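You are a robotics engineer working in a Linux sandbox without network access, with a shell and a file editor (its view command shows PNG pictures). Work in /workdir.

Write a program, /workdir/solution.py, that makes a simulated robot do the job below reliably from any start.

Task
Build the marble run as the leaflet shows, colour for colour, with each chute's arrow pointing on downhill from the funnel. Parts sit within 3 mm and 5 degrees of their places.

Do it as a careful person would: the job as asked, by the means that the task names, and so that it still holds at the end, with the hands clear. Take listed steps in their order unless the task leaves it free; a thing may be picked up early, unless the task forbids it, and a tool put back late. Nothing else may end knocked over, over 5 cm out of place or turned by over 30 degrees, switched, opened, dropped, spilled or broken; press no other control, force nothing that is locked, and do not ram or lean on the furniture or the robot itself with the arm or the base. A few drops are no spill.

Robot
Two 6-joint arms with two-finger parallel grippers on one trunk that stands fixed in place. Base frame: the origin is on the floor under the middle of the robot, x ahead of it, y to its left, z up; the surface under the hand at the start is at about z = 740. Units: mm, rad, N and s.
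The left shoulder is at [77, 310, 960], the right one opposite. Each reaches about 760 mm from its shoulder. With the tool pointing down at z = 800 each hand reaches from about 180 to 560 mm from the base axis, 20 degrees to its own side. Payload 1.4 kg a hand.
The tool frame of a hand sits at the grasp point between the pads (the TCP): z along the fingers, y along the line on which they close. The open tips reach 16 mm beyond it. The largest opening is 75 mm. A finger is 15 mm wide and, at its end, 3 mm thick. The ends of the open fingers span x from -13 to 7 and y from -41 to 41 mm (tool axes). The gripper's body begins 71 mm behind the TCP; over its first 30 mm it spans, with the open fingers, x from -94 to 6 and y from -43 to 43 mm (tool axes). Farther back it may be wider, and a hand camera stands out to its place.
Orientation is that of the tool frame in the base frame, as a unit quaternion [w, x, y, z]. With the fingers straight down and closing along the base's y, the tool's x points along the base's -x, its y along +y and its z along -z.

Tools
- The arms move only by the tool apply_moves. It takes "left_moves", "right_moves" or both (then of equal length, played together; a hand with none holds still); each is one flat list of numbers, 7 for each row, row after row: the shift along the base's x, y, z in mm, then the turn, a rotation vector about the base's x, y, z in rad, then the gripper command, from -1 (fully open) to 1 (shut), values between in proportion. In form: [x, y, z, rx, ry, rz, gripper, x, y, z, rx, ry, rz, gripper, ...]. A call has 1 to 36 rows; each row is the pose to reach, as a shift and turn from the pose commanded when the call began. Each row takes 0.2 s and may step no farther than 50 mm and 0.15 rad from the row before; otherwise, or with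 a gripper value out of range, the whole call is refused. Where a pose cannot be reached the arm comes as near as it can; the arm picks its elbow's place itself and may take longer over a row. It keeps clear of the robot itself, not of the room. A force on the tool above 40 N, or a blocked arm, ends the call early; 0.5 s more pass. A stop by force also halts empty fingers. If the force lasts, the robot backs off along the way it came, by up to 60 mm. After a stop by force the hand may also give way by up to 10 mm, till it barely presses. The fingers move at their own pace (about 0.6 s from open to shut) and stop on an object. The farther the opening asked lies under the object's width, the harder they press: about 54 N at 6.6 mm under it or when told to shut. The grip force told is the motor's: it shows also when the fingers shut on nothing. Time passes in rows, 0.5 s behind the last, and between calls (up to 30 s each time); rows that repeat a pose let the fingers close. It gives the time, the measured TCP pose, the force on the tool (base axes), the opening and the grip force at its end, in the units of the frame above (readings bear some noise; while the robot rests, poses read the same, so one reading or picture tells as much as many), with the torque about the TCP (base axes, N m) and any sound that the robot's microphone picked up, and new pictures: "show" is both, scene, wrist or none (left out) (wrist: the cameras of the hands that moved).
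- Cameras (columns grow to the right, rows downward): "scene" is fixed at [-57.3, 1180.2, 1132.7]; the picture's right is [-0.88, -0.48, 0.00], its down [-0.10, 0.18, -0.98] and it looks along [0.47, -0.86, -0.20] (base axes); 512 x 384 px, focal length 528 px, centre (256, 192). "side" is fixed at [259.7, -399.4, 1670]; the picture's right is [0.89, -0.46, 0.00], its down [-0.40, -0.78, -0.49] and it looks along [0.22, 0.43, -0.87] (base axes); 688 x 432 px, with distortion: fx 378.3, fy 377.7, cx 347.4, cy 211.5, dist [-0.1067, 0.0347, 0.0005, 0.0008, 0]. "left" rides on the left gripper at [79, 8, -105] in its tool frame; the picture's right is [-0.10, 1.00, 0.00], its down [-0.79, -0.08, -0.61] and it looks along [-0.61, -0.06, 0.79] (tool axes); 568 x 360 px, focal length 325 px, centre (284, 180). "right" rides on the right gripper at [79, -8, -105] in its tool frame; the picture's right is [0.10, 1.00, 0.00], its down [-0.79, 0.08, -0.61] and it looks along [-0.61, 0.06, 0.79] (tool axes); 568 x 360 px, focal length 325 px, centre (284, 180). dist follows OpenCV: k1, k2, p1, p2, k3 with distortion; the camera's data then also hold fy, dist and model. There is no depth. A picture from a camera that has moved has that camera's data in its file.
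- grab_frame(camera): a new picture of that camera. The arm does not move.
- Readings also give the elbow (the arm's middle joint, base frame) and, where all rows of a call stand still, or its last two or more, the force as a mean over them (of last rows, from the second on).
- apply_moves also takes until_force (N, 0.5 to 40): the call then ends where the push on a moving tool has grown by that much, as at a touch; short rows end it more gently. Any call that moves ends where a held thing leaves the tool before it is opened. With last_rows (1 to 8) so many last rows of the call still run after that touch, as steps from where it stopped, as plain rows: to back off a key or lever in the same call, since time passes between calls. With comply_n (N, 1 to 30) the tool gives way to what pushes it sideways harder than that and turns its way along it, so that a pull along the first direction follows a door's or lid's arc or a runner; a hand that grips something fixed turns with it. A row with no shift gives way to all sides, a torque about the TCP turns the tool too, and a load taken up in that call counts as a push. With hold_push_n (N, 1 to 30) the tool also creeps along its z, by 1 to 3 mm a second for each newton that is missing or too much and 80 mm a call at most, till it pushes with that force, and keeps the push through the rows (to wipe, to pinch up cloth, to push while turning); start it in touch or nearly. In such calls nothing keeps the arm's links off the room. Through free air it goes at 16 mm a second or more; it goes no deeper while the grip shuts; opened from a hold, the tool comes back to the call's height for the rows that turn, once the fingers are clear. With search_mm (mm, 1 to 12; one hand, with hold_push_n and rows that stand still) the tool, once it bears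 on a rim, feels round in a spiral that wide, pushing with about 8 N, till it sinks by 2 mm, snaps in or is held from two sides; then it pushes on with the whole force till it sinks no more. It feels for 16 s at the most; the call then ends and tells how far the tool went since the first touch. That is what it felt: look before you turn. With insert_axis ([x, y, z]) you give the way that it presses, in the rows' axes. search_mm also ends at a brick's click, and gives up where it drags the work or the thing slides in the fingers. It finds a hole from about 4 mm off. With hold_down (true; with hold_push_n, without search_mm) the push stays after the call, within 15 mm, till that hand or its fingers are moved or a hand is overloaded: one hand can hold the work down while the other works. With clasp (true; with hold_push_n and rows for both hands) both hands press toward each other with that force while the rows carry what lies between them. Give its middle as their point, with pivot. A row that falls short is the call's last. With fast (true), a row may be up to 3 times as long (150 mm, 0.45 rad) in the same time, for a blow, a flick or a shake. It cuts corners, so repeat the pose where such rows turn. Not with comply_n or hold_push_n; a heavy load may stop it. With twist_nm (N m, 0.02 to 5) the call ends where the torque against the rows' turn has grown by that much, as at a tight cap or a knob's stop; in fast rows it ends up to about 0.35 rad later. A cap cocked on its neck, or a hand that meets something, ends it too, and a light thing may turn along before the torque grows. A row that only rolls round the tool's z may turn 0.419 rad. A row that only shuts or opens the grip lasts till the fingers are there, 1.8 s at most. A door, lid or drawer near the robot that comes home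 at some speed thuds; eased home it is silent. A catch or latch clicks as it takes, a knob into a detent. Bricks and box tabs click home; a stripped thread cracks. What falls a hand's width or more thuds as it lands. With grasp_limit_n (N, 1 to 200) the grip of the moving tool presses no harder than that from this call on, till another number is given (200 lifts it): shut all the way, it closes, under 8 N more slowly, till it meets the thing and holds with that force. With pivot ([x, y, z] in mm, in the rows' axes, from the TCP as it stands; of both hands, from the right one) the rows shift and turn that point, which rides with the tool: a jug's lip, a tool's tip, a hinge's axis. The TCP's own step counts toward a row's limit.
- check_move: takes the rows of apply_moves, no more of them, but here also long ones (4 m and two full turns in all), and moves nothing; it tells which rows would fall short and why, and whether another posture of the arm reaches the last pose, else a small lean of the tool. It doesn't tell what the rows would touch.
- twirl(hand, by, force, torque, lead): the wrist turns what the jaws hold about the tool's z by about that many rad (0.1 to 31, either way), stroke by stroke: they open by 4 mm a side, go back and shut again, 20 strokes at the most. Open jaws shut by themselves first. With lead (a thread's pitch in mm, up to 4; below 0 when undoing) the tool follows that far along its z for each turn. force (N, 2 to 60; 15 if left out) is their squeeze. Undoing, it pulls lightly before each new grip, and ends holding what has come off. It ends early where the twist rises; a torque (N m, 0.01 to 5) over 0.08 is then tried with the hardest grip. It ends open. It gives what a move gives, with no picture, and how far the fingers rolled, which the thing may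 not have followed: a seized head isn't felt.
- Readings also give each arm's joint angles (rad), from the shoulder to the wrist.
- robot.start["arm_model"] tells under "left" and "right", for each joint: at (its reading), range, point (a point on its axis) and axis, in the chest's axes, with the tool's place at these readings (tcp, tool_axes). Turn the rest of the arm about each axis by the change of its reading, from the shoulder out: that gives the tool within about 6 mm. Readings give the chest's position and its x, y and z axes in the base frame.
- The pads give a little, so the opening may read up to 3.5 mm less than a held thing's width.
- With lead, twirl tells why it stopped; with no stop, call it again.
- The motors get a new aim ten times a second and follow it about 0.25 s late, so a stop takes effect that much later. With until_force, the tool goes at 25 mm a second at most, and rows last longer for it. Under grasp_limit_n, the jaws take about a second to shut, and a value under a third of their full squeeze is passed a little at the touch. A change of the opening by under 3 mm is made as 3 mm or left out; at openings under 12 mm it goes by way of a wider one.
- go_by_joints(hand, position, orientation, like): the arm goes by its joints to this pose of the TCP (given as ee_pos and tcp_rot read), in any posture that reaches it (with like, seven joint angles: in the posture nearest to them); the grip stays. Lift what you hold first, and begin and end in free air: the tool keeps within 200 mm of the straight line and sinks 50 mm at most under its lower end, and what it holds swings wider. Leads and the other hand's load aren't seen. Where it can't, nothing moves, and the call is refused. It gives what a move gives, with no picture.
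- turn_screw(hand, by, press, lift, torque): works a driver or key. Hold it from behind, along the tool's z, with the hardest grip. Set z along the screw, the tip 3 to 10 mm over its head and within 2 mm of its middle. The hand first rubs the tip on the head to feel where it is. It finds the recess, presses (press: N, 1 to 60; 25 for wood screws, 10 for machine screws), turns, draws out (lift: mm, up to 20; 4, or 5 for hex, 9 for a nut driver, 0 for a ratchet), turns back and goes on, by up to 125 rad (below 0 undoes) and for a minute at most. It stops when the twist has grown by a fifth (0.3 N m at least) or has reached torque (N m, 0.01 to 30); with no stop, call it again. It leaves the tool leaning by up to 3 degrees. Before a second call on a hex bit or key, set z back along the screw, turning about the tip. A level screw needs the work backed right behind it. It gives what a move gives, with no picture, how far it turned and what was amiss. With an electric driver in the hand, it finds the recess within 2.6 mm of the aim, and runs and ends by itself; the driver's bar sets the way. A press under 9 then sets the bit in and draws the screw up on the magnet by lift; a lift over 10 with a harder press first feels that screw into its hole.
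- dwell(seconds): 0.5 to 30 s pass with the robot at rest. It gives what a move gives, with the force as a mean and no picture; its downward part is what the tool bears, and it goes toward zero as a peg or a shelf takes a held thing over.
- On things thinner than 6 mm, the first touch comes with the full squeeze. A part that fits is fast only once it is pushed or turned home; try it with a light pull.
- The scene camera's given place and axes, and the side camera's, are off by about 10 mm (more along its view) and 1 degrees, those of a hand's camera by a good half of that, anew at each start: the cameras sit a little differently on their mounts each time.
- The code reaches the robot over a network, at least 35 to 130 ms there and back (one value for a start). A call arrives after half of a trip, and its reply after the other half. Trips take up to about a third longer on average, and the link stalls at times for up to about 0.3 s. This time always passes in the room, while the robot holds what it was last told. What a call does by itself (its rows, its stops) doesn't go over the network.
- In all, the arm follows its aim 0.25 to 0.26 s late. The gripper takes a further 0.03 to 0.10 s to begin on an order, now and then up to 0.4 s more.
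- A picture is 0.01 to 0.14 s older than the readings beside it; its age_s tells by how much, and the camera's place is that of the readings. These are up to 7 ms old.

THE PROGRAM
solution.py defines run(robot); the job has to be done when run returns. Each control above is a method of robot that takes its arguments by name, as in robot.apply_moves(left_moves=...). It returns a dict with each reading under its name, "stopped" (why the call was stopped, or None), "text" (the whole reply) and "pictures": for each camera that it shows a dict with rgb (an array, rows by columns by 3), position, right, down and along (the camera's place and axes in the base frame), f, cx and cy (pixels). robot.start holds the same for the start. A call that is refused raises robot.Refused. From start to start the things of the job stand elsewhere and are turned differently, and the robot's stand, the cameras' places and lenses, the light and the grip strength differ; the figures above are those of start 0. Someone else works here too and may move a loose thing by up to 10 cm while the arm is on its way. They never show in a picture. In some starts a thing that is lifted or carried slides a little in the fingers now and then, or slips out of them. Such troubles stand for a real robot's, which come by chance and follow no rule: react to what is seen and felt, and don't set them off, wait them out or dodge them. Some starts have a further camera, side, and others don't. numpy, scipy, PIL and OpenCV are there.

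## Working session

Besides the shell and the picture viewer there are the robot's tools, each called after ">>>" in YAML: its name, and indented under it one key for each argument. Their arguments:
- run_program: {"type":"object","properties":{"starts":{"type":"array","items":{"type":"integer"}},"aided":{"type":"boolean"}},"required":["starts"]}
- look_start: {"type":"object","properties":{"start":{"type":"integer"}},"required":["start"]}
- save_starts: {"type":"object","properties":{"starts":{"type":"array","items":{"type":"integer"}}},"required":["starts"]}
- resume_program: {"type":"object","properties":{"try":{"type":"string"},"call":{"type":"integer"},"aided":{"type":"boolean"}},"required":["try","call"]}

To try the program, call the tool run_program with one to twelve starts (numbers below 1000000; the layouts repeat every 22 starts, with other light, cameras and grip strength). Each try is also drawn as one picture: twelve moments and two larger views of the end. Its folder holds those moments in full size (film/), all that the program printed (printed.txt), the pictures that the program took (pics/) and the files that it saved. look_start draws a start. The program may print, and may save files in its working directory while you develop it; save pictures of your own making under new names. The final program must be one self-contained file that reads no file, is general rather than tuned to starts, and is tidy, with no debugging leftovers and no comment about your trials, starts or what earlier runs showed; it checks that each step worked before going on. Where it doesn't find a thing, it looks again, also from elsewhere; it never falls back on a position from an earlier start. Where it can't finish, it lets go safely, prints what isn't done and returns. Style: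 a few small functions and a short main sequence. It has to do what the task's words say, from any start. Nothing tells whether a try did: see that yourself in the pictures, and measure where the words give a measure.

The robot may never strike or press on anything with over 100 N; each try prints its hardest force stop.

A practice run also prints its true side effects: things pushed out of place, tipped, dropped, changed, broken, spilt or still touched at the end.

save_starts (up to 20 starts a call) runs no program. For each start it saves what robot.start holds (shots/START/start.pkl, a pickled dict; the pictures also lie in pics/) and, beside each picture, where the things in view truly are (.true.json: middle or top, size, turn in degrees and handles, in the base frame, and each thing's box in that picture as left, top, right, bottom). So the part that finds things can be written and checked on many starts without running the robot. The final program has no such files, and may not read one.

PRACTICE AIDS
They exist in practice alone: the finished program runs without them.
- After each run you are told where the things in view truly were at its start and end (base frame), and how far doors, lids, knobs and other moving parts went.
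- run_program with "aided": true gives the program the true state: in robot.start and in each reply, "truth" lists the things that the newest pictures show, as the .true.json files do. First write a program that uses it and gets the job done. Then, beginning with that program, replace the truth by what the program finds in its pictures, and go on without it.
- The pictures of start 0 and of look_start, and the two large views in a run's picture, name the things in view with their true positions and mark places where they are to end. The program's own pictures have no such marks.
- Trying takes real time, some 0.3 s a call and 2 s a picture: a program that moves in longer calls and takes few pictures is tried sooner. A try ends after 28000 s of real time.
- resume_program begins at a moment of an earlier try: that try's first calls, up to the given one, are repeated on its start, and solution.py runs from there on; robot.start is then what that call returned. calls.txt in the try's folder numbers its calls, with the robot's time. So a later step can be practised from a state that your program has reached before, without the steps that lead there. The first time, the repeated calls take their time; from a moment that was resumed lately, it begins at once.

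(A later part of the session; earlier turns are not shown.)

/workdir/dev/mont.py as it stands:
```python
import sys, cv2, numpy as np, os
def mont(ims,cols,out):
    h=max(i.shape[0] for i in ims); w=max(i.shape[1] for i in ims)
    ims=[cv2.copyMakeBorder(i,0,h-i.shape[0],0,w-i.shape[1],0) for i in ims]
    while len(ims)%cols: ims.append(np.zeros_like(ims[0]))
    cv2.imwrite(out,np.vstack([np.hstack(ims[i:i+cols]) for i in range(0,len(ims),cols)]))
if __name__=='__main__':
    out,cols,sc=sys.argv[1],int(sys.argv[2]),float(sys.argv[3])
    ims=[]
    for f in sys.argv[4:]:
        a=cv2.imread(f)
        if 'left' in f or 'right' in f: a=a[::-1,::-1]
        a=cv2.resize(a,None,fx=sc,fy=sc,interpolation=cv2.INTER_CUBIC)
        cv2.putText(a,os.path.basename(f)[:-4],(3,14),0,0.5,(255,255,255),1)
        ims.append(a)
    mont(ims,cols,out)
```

```bash
cd /workdir && cat src/c_planning.py src/d_arm.py
```

```text
# ---------------------------------------------------------------- free room

CELL, ROOMY = 2.5, 40
ROOM_CORNER, ROOM_CELLS = np.array([200.0, -680.0, TABLE - 10]), np.array([280, 544, 136])


def pillars(kind, pose):
    """A thing as pillars that rise from the table: rows of x, y, top and radius."""
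    drums = np.array(DRUMS[kind], float)
    level, slant = abs(pose[Z, Z]), norm(pose[:2, Z])
    middle, radius, half = moved(pose, drums[:, :3]), drums[:, 3], drums[:, 4]
    return np.c_[middle[:, :2], middle[:, Z] + half * level + radius * slant,
                 np.hypot(radius, half * slant)]


def pillar_distance(x, y, z, pillar):
    beside, above = np.hypot(x - pillar[0], y - pillar[1]) - pillar[3], z - pillar[2]
    outside = np.hypot(np.maximum(beside, 0), np.maximum(above, 0))
    return outside + np.minimum(np.maximum(beside, above), 0)


class Room:
    """The distance from any point to the table and to the things on it."""

    def __init__(self, things):
        axes = [(ROOM_CORNER[i] + CELL * np.arange(ROOM_CELLS[i])).astype(np.float32) for i in range(3)]
        self.cells = np.full(ROOM_CELLS, ROOMY, np.int8)
        for thing in things:
            for pillar in pillars(thing.kind, thing.pose).astype(np.float32):
                reach = pillar[3] + ROOMY
                i, j = (slice(*np.searchsorted(axes[a], pillar[a] + (-reach, reach) * np.ones(2)))
                        for a in (X, Y))
                k = slice(np.searchsorted(axes[Z], pillar[2] + ROOMY))
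                distance = pillar_distance(axes[X][i, None, None], axes[Y][j, None], axes[Z][k], pillar)
                self.cells[i, j, k] = np.minimum(self.cells[i, j, k], np.rint(distance))

    def from_things(self, points):
        index = np.clip(np.rint((points - ROOM_CORNER) / CELL).astype(int), 0, ROOM_CELLS - 1)
        return self.cells[index[..., X], index[..., Y], index[..., Z]].min(-1)

    def clearance(self, points):
        return np.minimum(self.from_things(points), points[..., Z].min(-1) - TABLE)


def part_points(kind):
    """Points on the outside of a part."""
    return np.vstack([lathe([(r, z - half), (r, z + half)], x, y)[::8] for x, y, z, r, half in DRUMS[kind]])


# ---------------------------------------------------------------- grasps and routes

# Where the pads close on each kind: the lines they meet at, the width there, the top of that
# stretch and, with their costs, the heights to which the fingertips may come down.
Hold = namedtuple("Hold", "lines width opening top depths")
HOLDS = {
    "column": Hold([(0, 0)], 35, 54, 58, {24: 0, 36: 0.3, 46: 2, 51: 6}),
    "turret": Hold([(0, 0)], 44, 62, 30, {15: 0, 20: 0.7, 23: 3}),
    "funnel": Hold([(0, -38), (0, 38)], 4, 24, 58, {50.5: 0}),
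    "chute": Hold([(-55, 0), (55, 0)], 35, 54, 58, {28: 0, 38: 0.4, 45: 1}),
}
HOVER, MOVE_COST = 14.0, 8.0
Leg = namedtuple("Leg", "cost arm grasp start end")


def crowding(clearance):
    return np.where(clearance >= 2, (10 / np.maximum(clearance, 1.0)) ** 2, np.inf)


def grasp_pose(hold, line, heading, pitch, depth):
    tip, inward = FINGER[1:3].mean(0) * (1, 0, 1), np.array([-0.35, 0, -0.94])
    pose = aim(heading, pitch)
    x, y, _ = moved(pose, [tip + inward * min(13, 0.6 * (hold.top - depth))])[0]
    return shift((line[0] - x, line[1] - y, depth - moved(pose, FINGER[1:3])[:, Z].min())) @ pose


@lru_cache(None)
def grasps(kind, upright):
    """Tool poses in the frame of a part, and their costs."""
    hold = HOLDS[kind]
    headings = np.radians(np.arange(0, 360, 10)) if kind == "chute" else [0.0]
    pitches = np.arange(10, 56, 9) if kind == "chute" else np.r_[10:46:7, 48:73:2]
    if not upright:
        pitches = np.arange(-70, 91, 10)
    options = [(grasp_pose(hold, line, heading, np.radians(pitch), depth), cost + ((pitch - 30) / 22) ** 2)
               for line in hold.lines for heading in headings for pitch in pitches
               for depth, cost in hold.depths.items()]
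    poses, costs = map(np.array, zip(*options))
    if kind == "chute":
        hand = [moved(poses, hand_points(nominal_mount("left"), gap)) for gap in (hold.width, hold.opening)]
        x, y, z = np.moveaxis(np.concatenate(hand, 1), -1, 0)
        for pillar in pillars(kind, np.eye(4)):
            gripped = (abs(pillar[X]) > 50) & (pillar[X] * poses[:, X, 3] > 0)
            close = pillar_distance(x, y, z, pillar).min(1) < (4 if abs(pillar[X]) < 50 else 15)
            costs[close & ~gripped] = np.inf
    return poses[np.isfinite(costs)], costs[np.isfinite(costs)]


def alike(kind, pose, count=72):
    """The poses in which a part looks and fits the same."""
    return pose @ turn(Z, np.zeros(1) if kind == "chute" else np.arange(count) * 2 * np.pi / count)


def tool_costs(arm, tools, opening, room):
    """The cost of working with the tool in each of these poses; infinite where it can't."""
    q = arm.joints_for(tools)
    margin = np.minimum(leeway(q), leeway(arm.joints_for(raised(tools, HOVER))))
    usable = margin > 0.04
    costs = np.full(margin.shape, np.inf)
    clearance = room.clearance(moved(tools[usable], hand_points(arm.mount, opening)))
    costs[usable] = (crowding(clearance) + (0.22 / margin[usable]) ** 1.5
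                     + (q[usable][:, 4] / 0.6) ** 2 + (q[usable][:, 5] / 1.5) ** 2)
    return costs


class Stop:
    """A pose of a part, with the cost of each arm's holding it there by each grasp."""

    def __init__(self, kind, pose, tools, arms, room, count=72):
        self.pose, self.poses = pose, alike(kind, pose, count)
        costs = np.array([tool_costs(arm, self.poses[:, None] @ tools, HOLDS[kind].opening, room)
                          for arm in arms])
        self.costs, self.best = costs.min(1), costs.argmin(1)


def leg(start, end, arms, tools, grasp_costs):
    """The cheapest way to carry a part from one stop to another in one grasp."""
    costs = start.costs + end.costs + grasp_costs + MOVE_COST
    best = np.unravel_index(np.argmin(costs), costs.shape)
    return Leg(costs[best], arms[best[0]], tools[best[1]],
               start.poses[start.best[best]], end.poses[end.best[best]])


def free_spots(kind, attitude, room, count):
    """Poses on the open table in front of the robot at which a part can be set down."""
    yaws = np.arange(0, 360, 360 if kind != "chute" and attitude[Z, Z] > 0.9 else 30)
    poses = (shift(grid(np.arange(420, 601, 30), np.arange(-450, 451, 30), (0,)))[:, None]
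             @ turn(Z, np.radians(yaws)) @ on_table(kind, attitude))
    points = moved(poses, part_points(kind))
    free = (room.from_things(points) >= 22) & (points[..., X].min(-1) > 385)
    chosen = []
    for column in range(len(yaws)):
        spots = poses[free[:, column], column]
        chosen += list(spots[np.unique(np.linspace(0, len(spots) - 1, count // len(yaws)).astype(int))]
                       if len(spots) else [])
    return chosen


def route(part, goal, arms, things, perches=()):
    """The cheapest legs that bring a part to the goal, by way of the table or a perch if need be."""
    kind, room = part.kind, Room([thing for thing in things if thing is not part])
    upright = part.pose[Z, Z] > 0.9
    tools, grasp_costs = grasps(kind, upright)
    start, end = (Stop(kind, pose, tools, arms, room) for pose in (part.pose, goal))
    best = [leg(start, end, arms, tools, grasp_costs)]
    if total(best) < 2.6 * MOVE_COST or not np.isfinite(start.costs).any():
        return best
    spots = free_spots(kind, np.eye(4), room, 200 if kind == "chute" else 80) + list(perches)
    for stop in (Stop(kind, pose, tools, arms, room, 24) for pose in spots):
        legs = [leg(start, stop, arms, tools, grasp_costs), leg(stop, end, arms, tools, grasp_costs)]
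        best = min(best, legs, key=total)
    return best


def total(legs):
    return sum(leg.cost for leg in legs)


# ---------------------------------------------------------------- moving an arm

# How far the joints (rad) and the hand (mm) may lie from where they are read.
ARM_ERROR = np.array([0.025, 0.03, 0.03, 0.05, 0.04, 0.04, 4, 4, 4])


class Arm:
    """One arm: its readings, the estimate of their error, and its motions."""

    carrier = None

    def __init__(self, robot, side):
        self.robot, self.side = robot, side
        self.mount, self.located = nominal_mount(side), False
        self.error, self.change = np.zeros(9), np.zeros(9)
        self.read(robot.start)
        self.last_look = self.reading

    def read(self, reply):
        """Takes the joint readings, refined by the finer reading of the tool's position."""
        s, angles = SIDES[self.side], np.delete(reply[f"{self.side}_joint angles"], 2)
        q = (angles - np.pi / 2 * np.array([0, 0, 1, 1, 1, 0])) * (-s, 1, 1, 1, s, s)
        position = tool_pose(self.side, q)[:3, 3]
        rows = jacobian(self.side, q, position)[:3]
        missing = reply[f"{self.side}_ee_pos"] - position
        self.reading = q + rows.T @ np.linalg.solve(rows @ rows.T + 1e4 * np.eye(3), missing)
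        self.gap = reply[f"{self.side}_finger_gap"]
        self.correct(0)

    def correct(self, change):
        self.error = self.error + change
        self.q = self.reading + self.error[:6]
        self.pose = self.pose_at(self.q)

    def pose_at(self, q):
        return shift(self.error[6:]) @ tool_pose(self.side, q)

    def joints_for(self, pose):
        return solve_joints(self.side, shift(-self.error[6:]) @ pose)

    def leeway(self, q):
        return np.minimum(leeway(q), leeway(q - self.error[:6]))

    def motion(self):
        """The twist about the origin that each element of a correction gives the hand."""
        return np.c_[jacobian(self.side, self.q, -self.error[6:]), np.eye(6, 3)]

    def drift(self):
        """The covariance by which the error may have changed since the last picture."""
        travel, self.last_look = abs(self.reading - self.last_look), self.reading
        joints = 0.0015 + 0.012 * travel + 0.008 * norm(travel)
        return np.diag(np.r_[joints, np.full(3, 0.2 + 1.5 * norm(travel))] ** 2)
```

```bash
cd /workdir && cat dev/lib1.py; cat dev/v1.py; cat dev/e8.py; cat dev/p1.py; cat dev/lay.py
```

```text
# ---------------- experiment helpers
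np.set_printoptions(precision=1,suppress=True,linewidth=200)
FING=np.array([[-48.3,1.8,-33.6],[-6.4,-0.3,13.7],[4.7,0.2,15.4],[5.5,2.4,15.2],[5.7,7.3,-12.3],[5.8,23.7,-51.8]])
def nominal(h):
    s=1 if h=='left' else -1
    R=Rot.from_matrix(np.c_[[-.1*s,.995,0],[-.787,-.08*s,-.611],[-.608,-.0615*s,.791]]).as_matrix()
    return np.array([79,7.8*s,-104.7]),R
def fpts(gap,s,n=(24,3,2,10,18)):
    P=[];T=[];F=FING
    for i,k in enumerate(n):
        if gap<20 and i<2: continue
        f=(np.arange(k)+.5)/k
        P.append(F[i]+f[:,None]*(F[i+1]-F[i])); T.append(np.tile(F[i+1]-F[i],(k,1)))
    P=np.vstack(P)+[0,gap/2,0]; T=np.vstack(T)
    return P*[1,s,1],T*[1,s,1]
def proj(X,p,R):
    Y=(X-p)@R; return np.array([283.5,179.5])+324.8*Y[:,:2]/Y[:,2:]
def grad(rgb):
    a=cv2.GaussianBlur(np.sqrt(rgb.astype(np.float32)/255),(0,0),1.0)
    return cv2.Sobel(a,-1,1,0)/8,cv2.Sobel(a,-1,0,1)/8
def fmodel(gap,p,R):
    X,T=map(np.vstack,zip(fpts(gap,1),fpts(gap,-1)))
    u=proj(X,p,R); t=proj(X+.01*T,p,R)-u; t/=np.linalg.norm(t,axis=1)[:,None]
    return X,u,np.c_[t[:,1],-t[:,0]]
def calibrate(h,shots):
    from scipy.optimize import least_squares
    p0,R0=nominal(h); shots=[(g,grad(a)) for g,a in shots]; best=(0,None)
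    sh=np.mgrid[-14:14.1:.7,-14:14.1:.7].reshape(2,-1).T
    for dz in range(-20,21,2):
        sc=0
        for gap,g in shots:
            X,u,n=fmodel(gap,p0,R0); Y=((X-p0)@R0)[None]-np.c_[sh,np.full(len(sh),dz)][:,None]
            m=(np.array([283.5,179.5])+324.8*Y[...,:2]/Y[...,2:]).astype(np.float32)
            e=np.linalg.norm(cv2.remap(g[0],m,None,1)*n[None,:,0,None]+cv2.remap(g[1],m,None,1)*n[None,:,1,None],axis=2)
            sc=sc+(e/(e+.02)).mean(1)
        i=np.argmax(sc)
        if sc[i]>best[0]: best=(sc[i],R0@np.r_[sh[i],dz])
    x=np.r_[best[1],0,0,0]
    for reach in (4,2.5,2.5):
        obs=[]
        for gap,g in shots:
            X,u,n=fmodel(gap,p0+x[:3],R0@rot(x[3:])); t=np.arange(-reach,reach+.01,.25)
            e=np.linalg.norm(sample(g[0],u,n,t)*n[:,0,None,None]+sample(g[1],u,n,t)*n[:,1,None,None],axis=2)
            w=np.maximum(e-.7*e.max(1,keepdims=True),0); d=(w*t).sum(1)/(w.sum(1)+1e-9)
            obs.append((X,u+d[:,None]*n,n,e.max(1)/(e.max(1)+.02)))
        def rs(x):
            r=np.concatenate([((proj(X,p0+x[:3],R0@rot(x[3:]))-u)*n).sum(1)*w for X,u,n,w in obs])/.5
            return np.r_[np.sign(r)*np.sqrt(np.log1p(r*r))/2,x[:3]/6,x[3:]/.01]
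        x=least_squares(rs,x,x_scale=[1,1,1,.005,.005,.005],max_nfev=15).x
    print(h,'mount',x[:3],np.degrees(x[3:]),'score %.2f'%(best[0]/len(shots)))
    return p0+x[:3],R0@rot(x[3:])
def fmask(gap,mp,mR):
    m=np.zeros((360,568),np.uint8)
    for s in (1,-1):
        P=(np.vstack([FING,[[5.8,23.7,-64],[-70,2,-64]]])+[0,gap/2,0])*[1,s,1]
        cv2.fillPoly(m,[np.round(proj(P,mp,mR)).astype(np.int32)],1)
    cv2.fillPoly(m,[np.round(proj(np.array([[9,-70,-62],[9,70,-62],[-60,70,-66],[-60,-70,-66.]]),mp,mR)).astype(np.int32)],1)
    return cv2.dilate(m,np.ones((7,7),np.uint8))
D=np.radians
DB=np.array([5,20,12,11,8,7])/1000
THR=np.array([2,4,4,3,3,3])/1000
KP=np.array([80,80,80,10,10,10.])
def quat(R):
    q=Rot.from_matrix(R).as_quat(); return [float(q[3]),*map(float,q[:3])]
class Rec:
    def __init__(s,robot):
        s.r=robot; s.log=[('start',{},robot.start)]; s.last=robot.start; s.truth=[]; s.note(robot.start)
    def note(s,o):
        for t in o.get('truth',[]):
            same=[u for u in s.truth if u['name']==t['name']]
            if t['name'] in ('red column','blue column','pink turret'): same=[u for u in same if np.linalg.norm(np.subtract(u['centre'],t['centre']))<30]
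            for u in same: s.truth.remove(u)
            s.truth.append(t)
    def call(s,name,**kw):
        out=getattr(s.r,name)(**kw); s.log.append((name,kw,out)); s.note(out)
        if 'left_ee_pos' in out: s.last=out
        return out
    def save(s): pickle.dump(s.log,open('log.pkl','wb'))
    def find(s,name,near=(0,0)): return min([t for t in s.truth if t['name']==name],key=lambda t:np.hypot(t['centre'][0]-near[0],t['centre'][1]-near[1]))
class Arm:
    def __init__(s,r,h,g=-1):
        s.r=r; s.h=h; s.k=Kin(r.log[0][2],h); s.g=g; s.sync(); s.E=(np.zeros(3),np.eye(3)); s.held=None; s.n=0; s.way=np.zeros(6); s.lag=np.array([DB,DB])*.85
    def pose(s):
        q=s.r.last[s.h+'_tcp_rot']; return np.array(s.r.last[s.h+'_ee_pos']),Rot.from_quat([*q[1:],q[0]]).as_matrix()
    def q(s): return s.k.ik(*s.pose(),np.array(s.r.last[s.h+'_joint angles'])[J])[0]
    def sync(s):
        p,R=s.pose(); s.qc=s.q()
        s.r.call('go_by_joints',hand=s.h,position=[float(v) for v in p],orientation=quat(R))
    def rows(s,qs,**kw):
        p0,R0=s.k.fk(s.qc)[:2]; rows=[]
        for q in qs:
            p,R=s.k.fk(q)[:2]; rows+=[*(p-p0),*rvec(R@R0.T),s.g]
        o=s.r.call('apply_moves',**{s.h+'_moves':[float(v) for v in rows]},**kw); s.qc=qs[-1]; s.r.log[-1]+=(s.qc,)
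        extra=[l for l in o['text'].split('\n') if not l.startswith(('time','left_','right_','chest','left joints','right joints'))]
        if extra or o['stopped']: print('  !',o['stopped'],extra)
        return o
    def true(s):
        p,R=s.pose(); return p+s.E[0],s.E[1]@R
    def target(s,p,R):
        q,e=s.k.ik(np.array(p,float)-s.E[0],s.E[1].T@R,s.q())
        if e>1 or q[2]<.33: print('  unreachable',p,e,q)
        return q
    def follow(s,path,hold=0,**kw):
        q0=s.q(); lag=s.qc-q0; prev=q0; qs=[]; way=s.way.copy(); total=np.abs(np.array(path)-q0).max(0); still=total<THR
        for q in path:
            d=q-prev; prev=q; sg=np.where((np.abs(d)>1e-3)&~still,np.sign(d),way)
            lag=np.where(sg!=way,sg*np.where(sg>0,s.lag[0],s.lag[1]),lag); way=sg
            lag=np.where(still,lag,way*np.maximum(lag*way,.7*np.where(way>0,s.lag[0],s.lag[1])))
            qs.append(np.where(still,s.qc,q+lag))
        full=[]; prev=s.qc
        for q in qs:
            p0,R0=s.k.fk(prev)[:2]; p1,R1=s.k.fk(q)[:2]; n=int(max(np.linalg.norm(p1-p0)/47,np.linalg.norm(rvec(R1@R0.T))/.14))+1
            full+=[prev+(q-prev)*(i+1)/n for i in range(n)]; prev=q
        o=s.rows(full+full[-1:]*hold,**kw); q=s.q(); moved=(q-q0); lag=s.qc-q; s.way=way
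        for j in range(6):
            if total[j]>.01 and 0<lag[j]*way[j]<2*DB[j]: s.lag[int(way[j]<0),j]+=.3*(abs(lag[j])-s.lag[int(way[j]<0),j])
        s.r.log[-1]+=((q0,path[-1],q,way.copy()),)
        return o
    def line(s,p,R,step=35,hold=0,**kw):
        p0,R0=s.true(); w=rvec(R@R0.T); p=np.array(p,float)
        n=max(1,int(np.ceil(max(np.linalg.norm(p-p0)/step,np.linalg.norm(w)/0.11))))
        qs=[]; q=s.q()
        for i in range(1,n+1):
            q=s.k.ik(p0+(p-p0)*i/n-s.E[0],s.E[1].T@rot(w*i/n)@R0,q)[0]; qs.append(q)
        o=s.follow(qs,hold,**kw)
        if np.linalg.norm(p-p0)<60: print('    line',p-p0,'err',s.true()[0]-p,np.degrees(rvec(s.true()[1]@R.T)))
        return o
    def grip(s,g,**kw): s.g=g; return s.rows([s.qc]*4,**kw)
    def look(s,tag=''):
        o=s.r.call('grab_frame',camera=s.h); pic=o['pictures'][s.h]; cam=Cam(pic)
        p,R=s.true(); cam.p=p+R@s.mp; cam.R=R@s.mR
        tr=[t for t in o['truth'] if t['name'].split()[-1] in ('column','turret','funnel','chute','base')]
        s.seen=tr; things=[from_truth(t) for t in tr if t['tilt']<3]
        block=fmask(s.r.last[s.h+'_finger_gap'],s.mp,s.mR)
        C,res,sd=fitcam(cam,classes(cam.rgb),things,block,s.n==0)
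        Rt=cam.R@s.mR.T; pt=cam.p-Rt@s.mp; pr,Rr=s.pose(); s.E=(pt-pr,Rt@Rr.T)
        if tag: print('  look',tag,'tcp',pt,'moved by',pt-p,'E',s.E[0],np.degrees(rvec(s.E[1])),len(C),'mad %.2f'%np.median(abs(res)))
        s.n+=1; cv2.imwrite('v_%s_%02d.png'%(s.h[0],s.n),draw(cam,[from_truth(t) for t in tr],block,1))
    def head(s,p): return np.arctan2(p[1]-s.k.pt[0][1],p[0]-s.k.pt[0][0])
    def calib(s):
        st=s.r.log[0][2]; o=s.r.call('grab_frame',camera=s.h)
        s.mp,s.mR=calibrate(s.h,[(st[s.h+'_finger_gap'],st['pictures'][s.h]['rgb']),(s.r.last[s.h+'_finger_gap'],o['pictures'][s.h]['rgb'])])
    def part(s):
        p,R=s.true(); t=min([t for t in s.seen if t['name']==s.held],key=lambda t:np.linalg.norm(np.array(t['centre'])-p))
        return t
    def state(s,tag=''):
        o=s.r.last; h=s.h
        print('  ',tag,'t',o['time'],'tcp',s.true()[0],'F',o[h+'_wrist_force'],'T',o[h+'_ft_torque'],'gap',o[h+'_finger_gap'],o[h+'_grasp_force'],'lag',(s.qc-s.q())*1000)
    def jt(s,F,at,q=None):
        p,R,pts,axs=s.k.fk(s.q() if q is None else q); return np.cross(axs,p+at-pts)@(s.E[1].T@np.array(F,float))/1000/KP
def socket(r,c):
    b=r.find('marble run base'); x,y=dict(red=(-55,55),blue=(55,55),yellow=(55,-55),green=(-55,-55))[c]
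    return np.array([*b['centre'][:2],770])+rot([0,0,D(b['yaw'])])@[x,y,0]
def short(t): return '%s %s yaw %s tilt %s z %s'%(t['name'],t['centre'],t['yaw'],t['tilt'],t['foot_top_z'])
Z=np.array([0,0,1.])
def pick(a,t,pitch,zg=40,at=(-6,0,-4),gap=58,dh=0,off=(0,0,0)):
    c=np.array([*t['centre'][:2],t['foot_top_z'][0]+zg])+off; R=aim(a.head(c)+dh,D(pitch)); p=c-R@at
    a.g=1-2*gap/75
    a.line(p+100*Z,R,hold=2); a.look('over')
    a.line(p+55*Z,R,hold=1); a.look('near')
    a.line(p+20*Z,R,step=12); a.look(); a.line(p+7*Z,R,step=5); a.line(p,R,step=4); a.look('at')
    a.grip(1); a.state('gripped'); a.held=t['name']
    p,R=a.true(); a.line(p+100*Z,R,step=20,hold=1); a.look('lifted'); print('   held',short(a.part()))

def fine(a,P,loc,n=3,tol=.6):
    """wrist-only correction of the xy of tool point loc"""
    for i in range(n):
        p,R=a.true(); e=(P-p-R@loc)[:2]
        if np.linalg.norm(e)<tol: break
        q=a.q(); pp,RR,pts,axs=a.k.fk(q); Jm=np.cross(axs,pp+RR@loc-pts)[3:5,:2].T
        d=np.linalg.solve(Jm,e); lag=a.qc-q; qc=a.qc.copy()
        for j in (3,4):
            if abs(d[j-3])>.002: qc[j]=q[j]+d[j-3]+np.sign(d[j-3])*DB[j]*.8
        a.rows([qc]*2); p,R=a.true(); print('    fine',e,'->',(P-p-R@loc)[:2],'d',d*1000,(a.q()-q)*1000)
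def foot(a):
    t=a.part(); return np.array([*t['centre'][:2],t['centre'][2]-t['size'][2]/2])
import sys,time,pickle,glob; sys.path.insert(0,'dev')
from lay import layout
from mont import mont
for f in sorted(glob.glob('src/*.py')): exec(compile(open(f).read(),f,'exec'))
np.set_printoptions(precision=1,suppress=True,linewidth=200)
def overlay(view,things,sc=1):
    view.draw(things); im=cv2.resize((255*view.light[:,:,::-1]**(1/2.2)).astype(np.uint8),None,fx=sc,fy=sc,interpolation=cv2.INTER_CUBIC)
    for t in things:
        o=view.outline(t); d,f=view.edges(o,3)
        for p,ok in zip(o.pixels,f&(abs(d)<1.6)): im[int((p[1]+.5)*sc),int((p[0]+.5)*sc)]=(255,255,0) if ok else (0,0,255)
    return np.ascontiguousarray(im[::-1,::-1])
def compare(w,truth):
    T=[t for t in truth if t['name'].split()[-1] in DRUMS]; A=[];B=[];Y_=[]
    for t in w.things:
        c=[u for u in T if u['name']==str(t) or (t.kind=='base' and 'base' in u['name'])]
        u=min(c,key=lambda u:norm(u['centre'][:2]-t.pose[:2,3])); A.append(t.pose[:2,3]); B.append(u['centre'][:2]); Y_.append((np.degrees(np.arctan2(t.pose[1,0],t.pose[0,0]))-u['yaw']+180)%360-180 if t.kind in('base','chute') else 0)
    if not A: return 'none'
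    A=np.array(A)@[1,1j]; B=np.array(B)@[1,1j]; r=((A-A.mean()).conj()*(B-B.mean())).sum(); r=r/abs(r) if abs(r)>0 else 1; e=abs((A-A.mean())*r+B.mean()-B)
    return 'n=%d gauge %.1f mm %.1f deg err med %.1f max %.1f (%s) yaw %.0f'%(len(A),abs(A.mean()-B.mean()),np.degrees(np.angle(r)),np.median(e),e.max(),w.things[e.argmax()],np.abs(Y_).max())
class Fake:
    def __init__(s,st): s.start=st
if __name__=='__main__':
  for run in sys.argv[1:]:
    L=pickle.load(open(run+'/log.pkl','rb')); s=int(run.split('start')[1]); st=L[0][2]; r=Fake(st); arms={h:Arm(r,h) for h in SIDES}; w=World(list(arms.values())); ims=[]
    mt=pickle.load(open('tmp/mount.pkl','rb'))
    for h,a in arms.items(): a.mount=shift(mt[s,h][0]); a.mount[:3,:3]=mt[s,h][1]
    truth=layout(s); n=0
    for i,e in enumerate(L[1:]):
        o=e[2]
        for t in o.get('truth',[]):
            if 'base' in t['name']: truth=[u for u in truth if 'base' not in u['name']]+[t]
        if 'left_ee_pos' in o:
            for a in arms.values(): a.read(o)
        if len(e[1].get('right_moves',e[1].get('left_moves',[])))==35: continue
        for h,p in o.get('pictures',{}).items():
            a=arms[h]; t0=time.time(); p0=a.pose.copy(); v=View(a,p['rgb']); w.update(v); dt=time.time()-t0
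            d=difference(a.pose,p0); v.draw(w.things); M=[(t,v.match(t)) for t in w.things]; bad=['%s %d %.2f %.2f'%(t,m.area,m.fill,m.support) for t,m in M if judged(m) and m.support<.7]
            print(i+1,h[0],'%.1fs'%dt,'corr %.1fmm %.1fdeg'%(norm(d[:3]),np.degrees(norm(d[3:]))),compare(w,truth),bad)
            im=overlay(v,w.things); cv2.putText(im,str(i+1),(3,14),0,.5,(255,255,255)); ims.append(im)
    pickle.dump(ims,open('tmp/ims.pkl','wb')); mont(ims[:9],3,'tmp/a.png')
import pickle
def run(robot):
    log=[]
    for side in ('right','left'):
        a=Arm(robot,side); s=SIDES[side]; T=[a.pose]
        def call(name,**kw):
            o=getattr(robot,name)(**kw); log.append((name,side,o))
            if 'left_ee_pos' in o: a.read(o)
        x,y,z,w=Rotation.from_matrix(a.pose[:3,:3]).as_quat()
        call('go_by_joints',hand=side,position=list(map(float,a.pose[:3,3])),orientation=[float(v) for v in (w,x,y,z)])
        def go(P,show=None,n=None):
            d=difference(P,T[0]); n=n or int(max(norm(d[:3])/40,norm(d[3:])/.13))+1
            call('apply_moves',**{side+'_moves':[float(v) for i in range(1,n+1) for v in (*(d*i/n),1)]},**({'show':show} if show else {})); T[0]=P
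        hd=-s*.5
        def at(r,z=880): return shift((60+r*np.cos(hd),300*s+r*np.sin(hd),z))@aim(hd,np.radians(30))
        def rad(g): return next(r for r in np.arange(300,700,.1) if solve_joints(side,at(r))[2]+ELBOW_BEND<=g+1e-6)
        go(at(400,950))
        for g in (1.5,1.1,.85,.65,.5,.38,.28,.2,.13):
            go(at(rad(g))); call('dwell',seconds=3); go(T[0],'wrist')
        for g in (1.5,.25):
            go(at(rad(g)),'wrist')
            for i in range(6): go(T[0],'wrist')
        go(shift((300,430*s,980))@aim(0,.2))
    pickle.dump(log,open('log.pkl','wb'))
import sys,time; sys.path.insert(0,'dev')
from lay import layout
exec(open('src/a_geometry.py').read()); exec(open('src/c_planning.py').read())
np.set_printoptions(precision=1,suppress=True,linewidth=200)
class A:
    def __init__(s,side): s.side=side; s.mount=nominal_mount(side)
    def joints_for(s,T): return solve_joints(s.side,T)
def things_of(s):
    out=[]
    for t in layout(s):
        c,k=t['name'].split()[0],t['name'].split()[-1]
        if k in DRUMS: out.append(Thing(c,k,shift((*t['centre'][:2],740))@turn(Z,np.radians(t['yaw']))))
    return out
def desc(l,kind,room):
    o=[]
    for P in (l.start,l.end):
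        T=P@l.grasp; q=l.arm.joints_for(raised(T,HOVER)); hd=np.degrees(np.arctan2(-T[0,1],T[1,1]))
        o.append('(%d,%d,%d) h%d c%d m%.2f'%(*P[:3,3],hd,room.clearance(moved(T,hand_points(l.arm.mount,HOLDS[kind].opening))),leeway(q)))
    return '%s p%d z%d %s>%s'%(l.arm.side[0],np.degrees(np.arccos(-l.grasp[2,2])),l.grasp[2,3],*o)
if __name__=='__main__':
  q=np.array([.3,.5,-.2,-1.1,.4,-.7]); print(solve_joints('left',tool_pose('left',q))-q, aim(0,0.)[:3,:3].round(2))
  arms=[A('left'),A('right')]
  for s in map(int,sys.argv[1:]):
    t0=time.time(); T=things_of(s); base=[t for t in T if t.kind=='base'][0]; print('== layout',s)
    for step in LEAFLET:
      for pl in step:
        goal=base.pose@seat(pl); c=[t for t in T if (t.colour,t.kind)==pl[:2] and t.place is None]
        perches=[base.pose@seat(p) for p in step if p!=pl and p[:2]==pl[:2] and not any(t.place==p for t in T)]
        rs=[(route(p,goal,arms,T,perches),p) for p in c]
        ok=[r for r in rs if total(r[0])<60]
        legs,p=max(ok,key=lambda r:total(r[0])) if ok and pl.kind=='column' else min(rs,key=lambda r:total(r[0]))
        room=Room([t for t in T if t is not p])
        if total(legs)>float(__import__('os').environ.get('TH',0)): print(' ',p,pl.towers,pl.storey,[int(min(total(r[0]),999)) for r in rs],' | '.join(desc(l,p.kind,room) for l in legs) if np.isfinite(total(legs)) else '')
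        p.local=goal; p.place=pl
    print('  time %.1f'%(time.time()-t0))
import sys; sys.path.insert(0,'dev')
from kin import *
import json,glob
def layout(s):
    th={}
    for f in sorted(glob.glob(f'shots/{s}/pics/*.true.json')):
        d=json.load(open(f)); d=d if isinstance(d,list) else d['things']
        for t in d: th[(t['name'],tuple(t['centre']))]=t
    return list(th.values())
if __name__=='__main__':
  for s in range(22):
    T=layout(s); b=[t for t in T if 'base' in t['name']][0]
    r=lambda p:(round(np.hypot(p[0]-60,p[1]-300)),round(np.hypot(p[0]-60,p[1]+300)))
    so={c:np.array(b['centre'])+rot([0,0,np.radians(b['yaw'])])@[x,y,0] for c,(x,y) in dict(red=(-55,55),blue=(55,55),yel=(55,-55),grn=(-55,-55)).items()}
    far=lambda n:max([t for t in T if t['name']==n],key=lambda t:t['centre'][0])['centre']
    f=lambda p:'(%d,%d) %d'%(p[0],p[1],min(r(p)))
    print(s,len(T),'base',b['centre'][:2],b['yaw'],'red',r(so['red']),'blue',r(so['blue']),'| col',f(far('red column')),'tur',f(far('pink turret')),'fun',f(far('yellow funnel')))
  st=pickle.load(open('shots/0/start.pkl','rb')); np.set_printoptions(precision=3,suppress=True)
  k=Kin(st,'right'); print(*k.fk(np.array([0,0,np.pi/2,np.pi/2,np.pi/2,0])),k.lim,sep='\n'); print(st['arm_model']['right'])
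```

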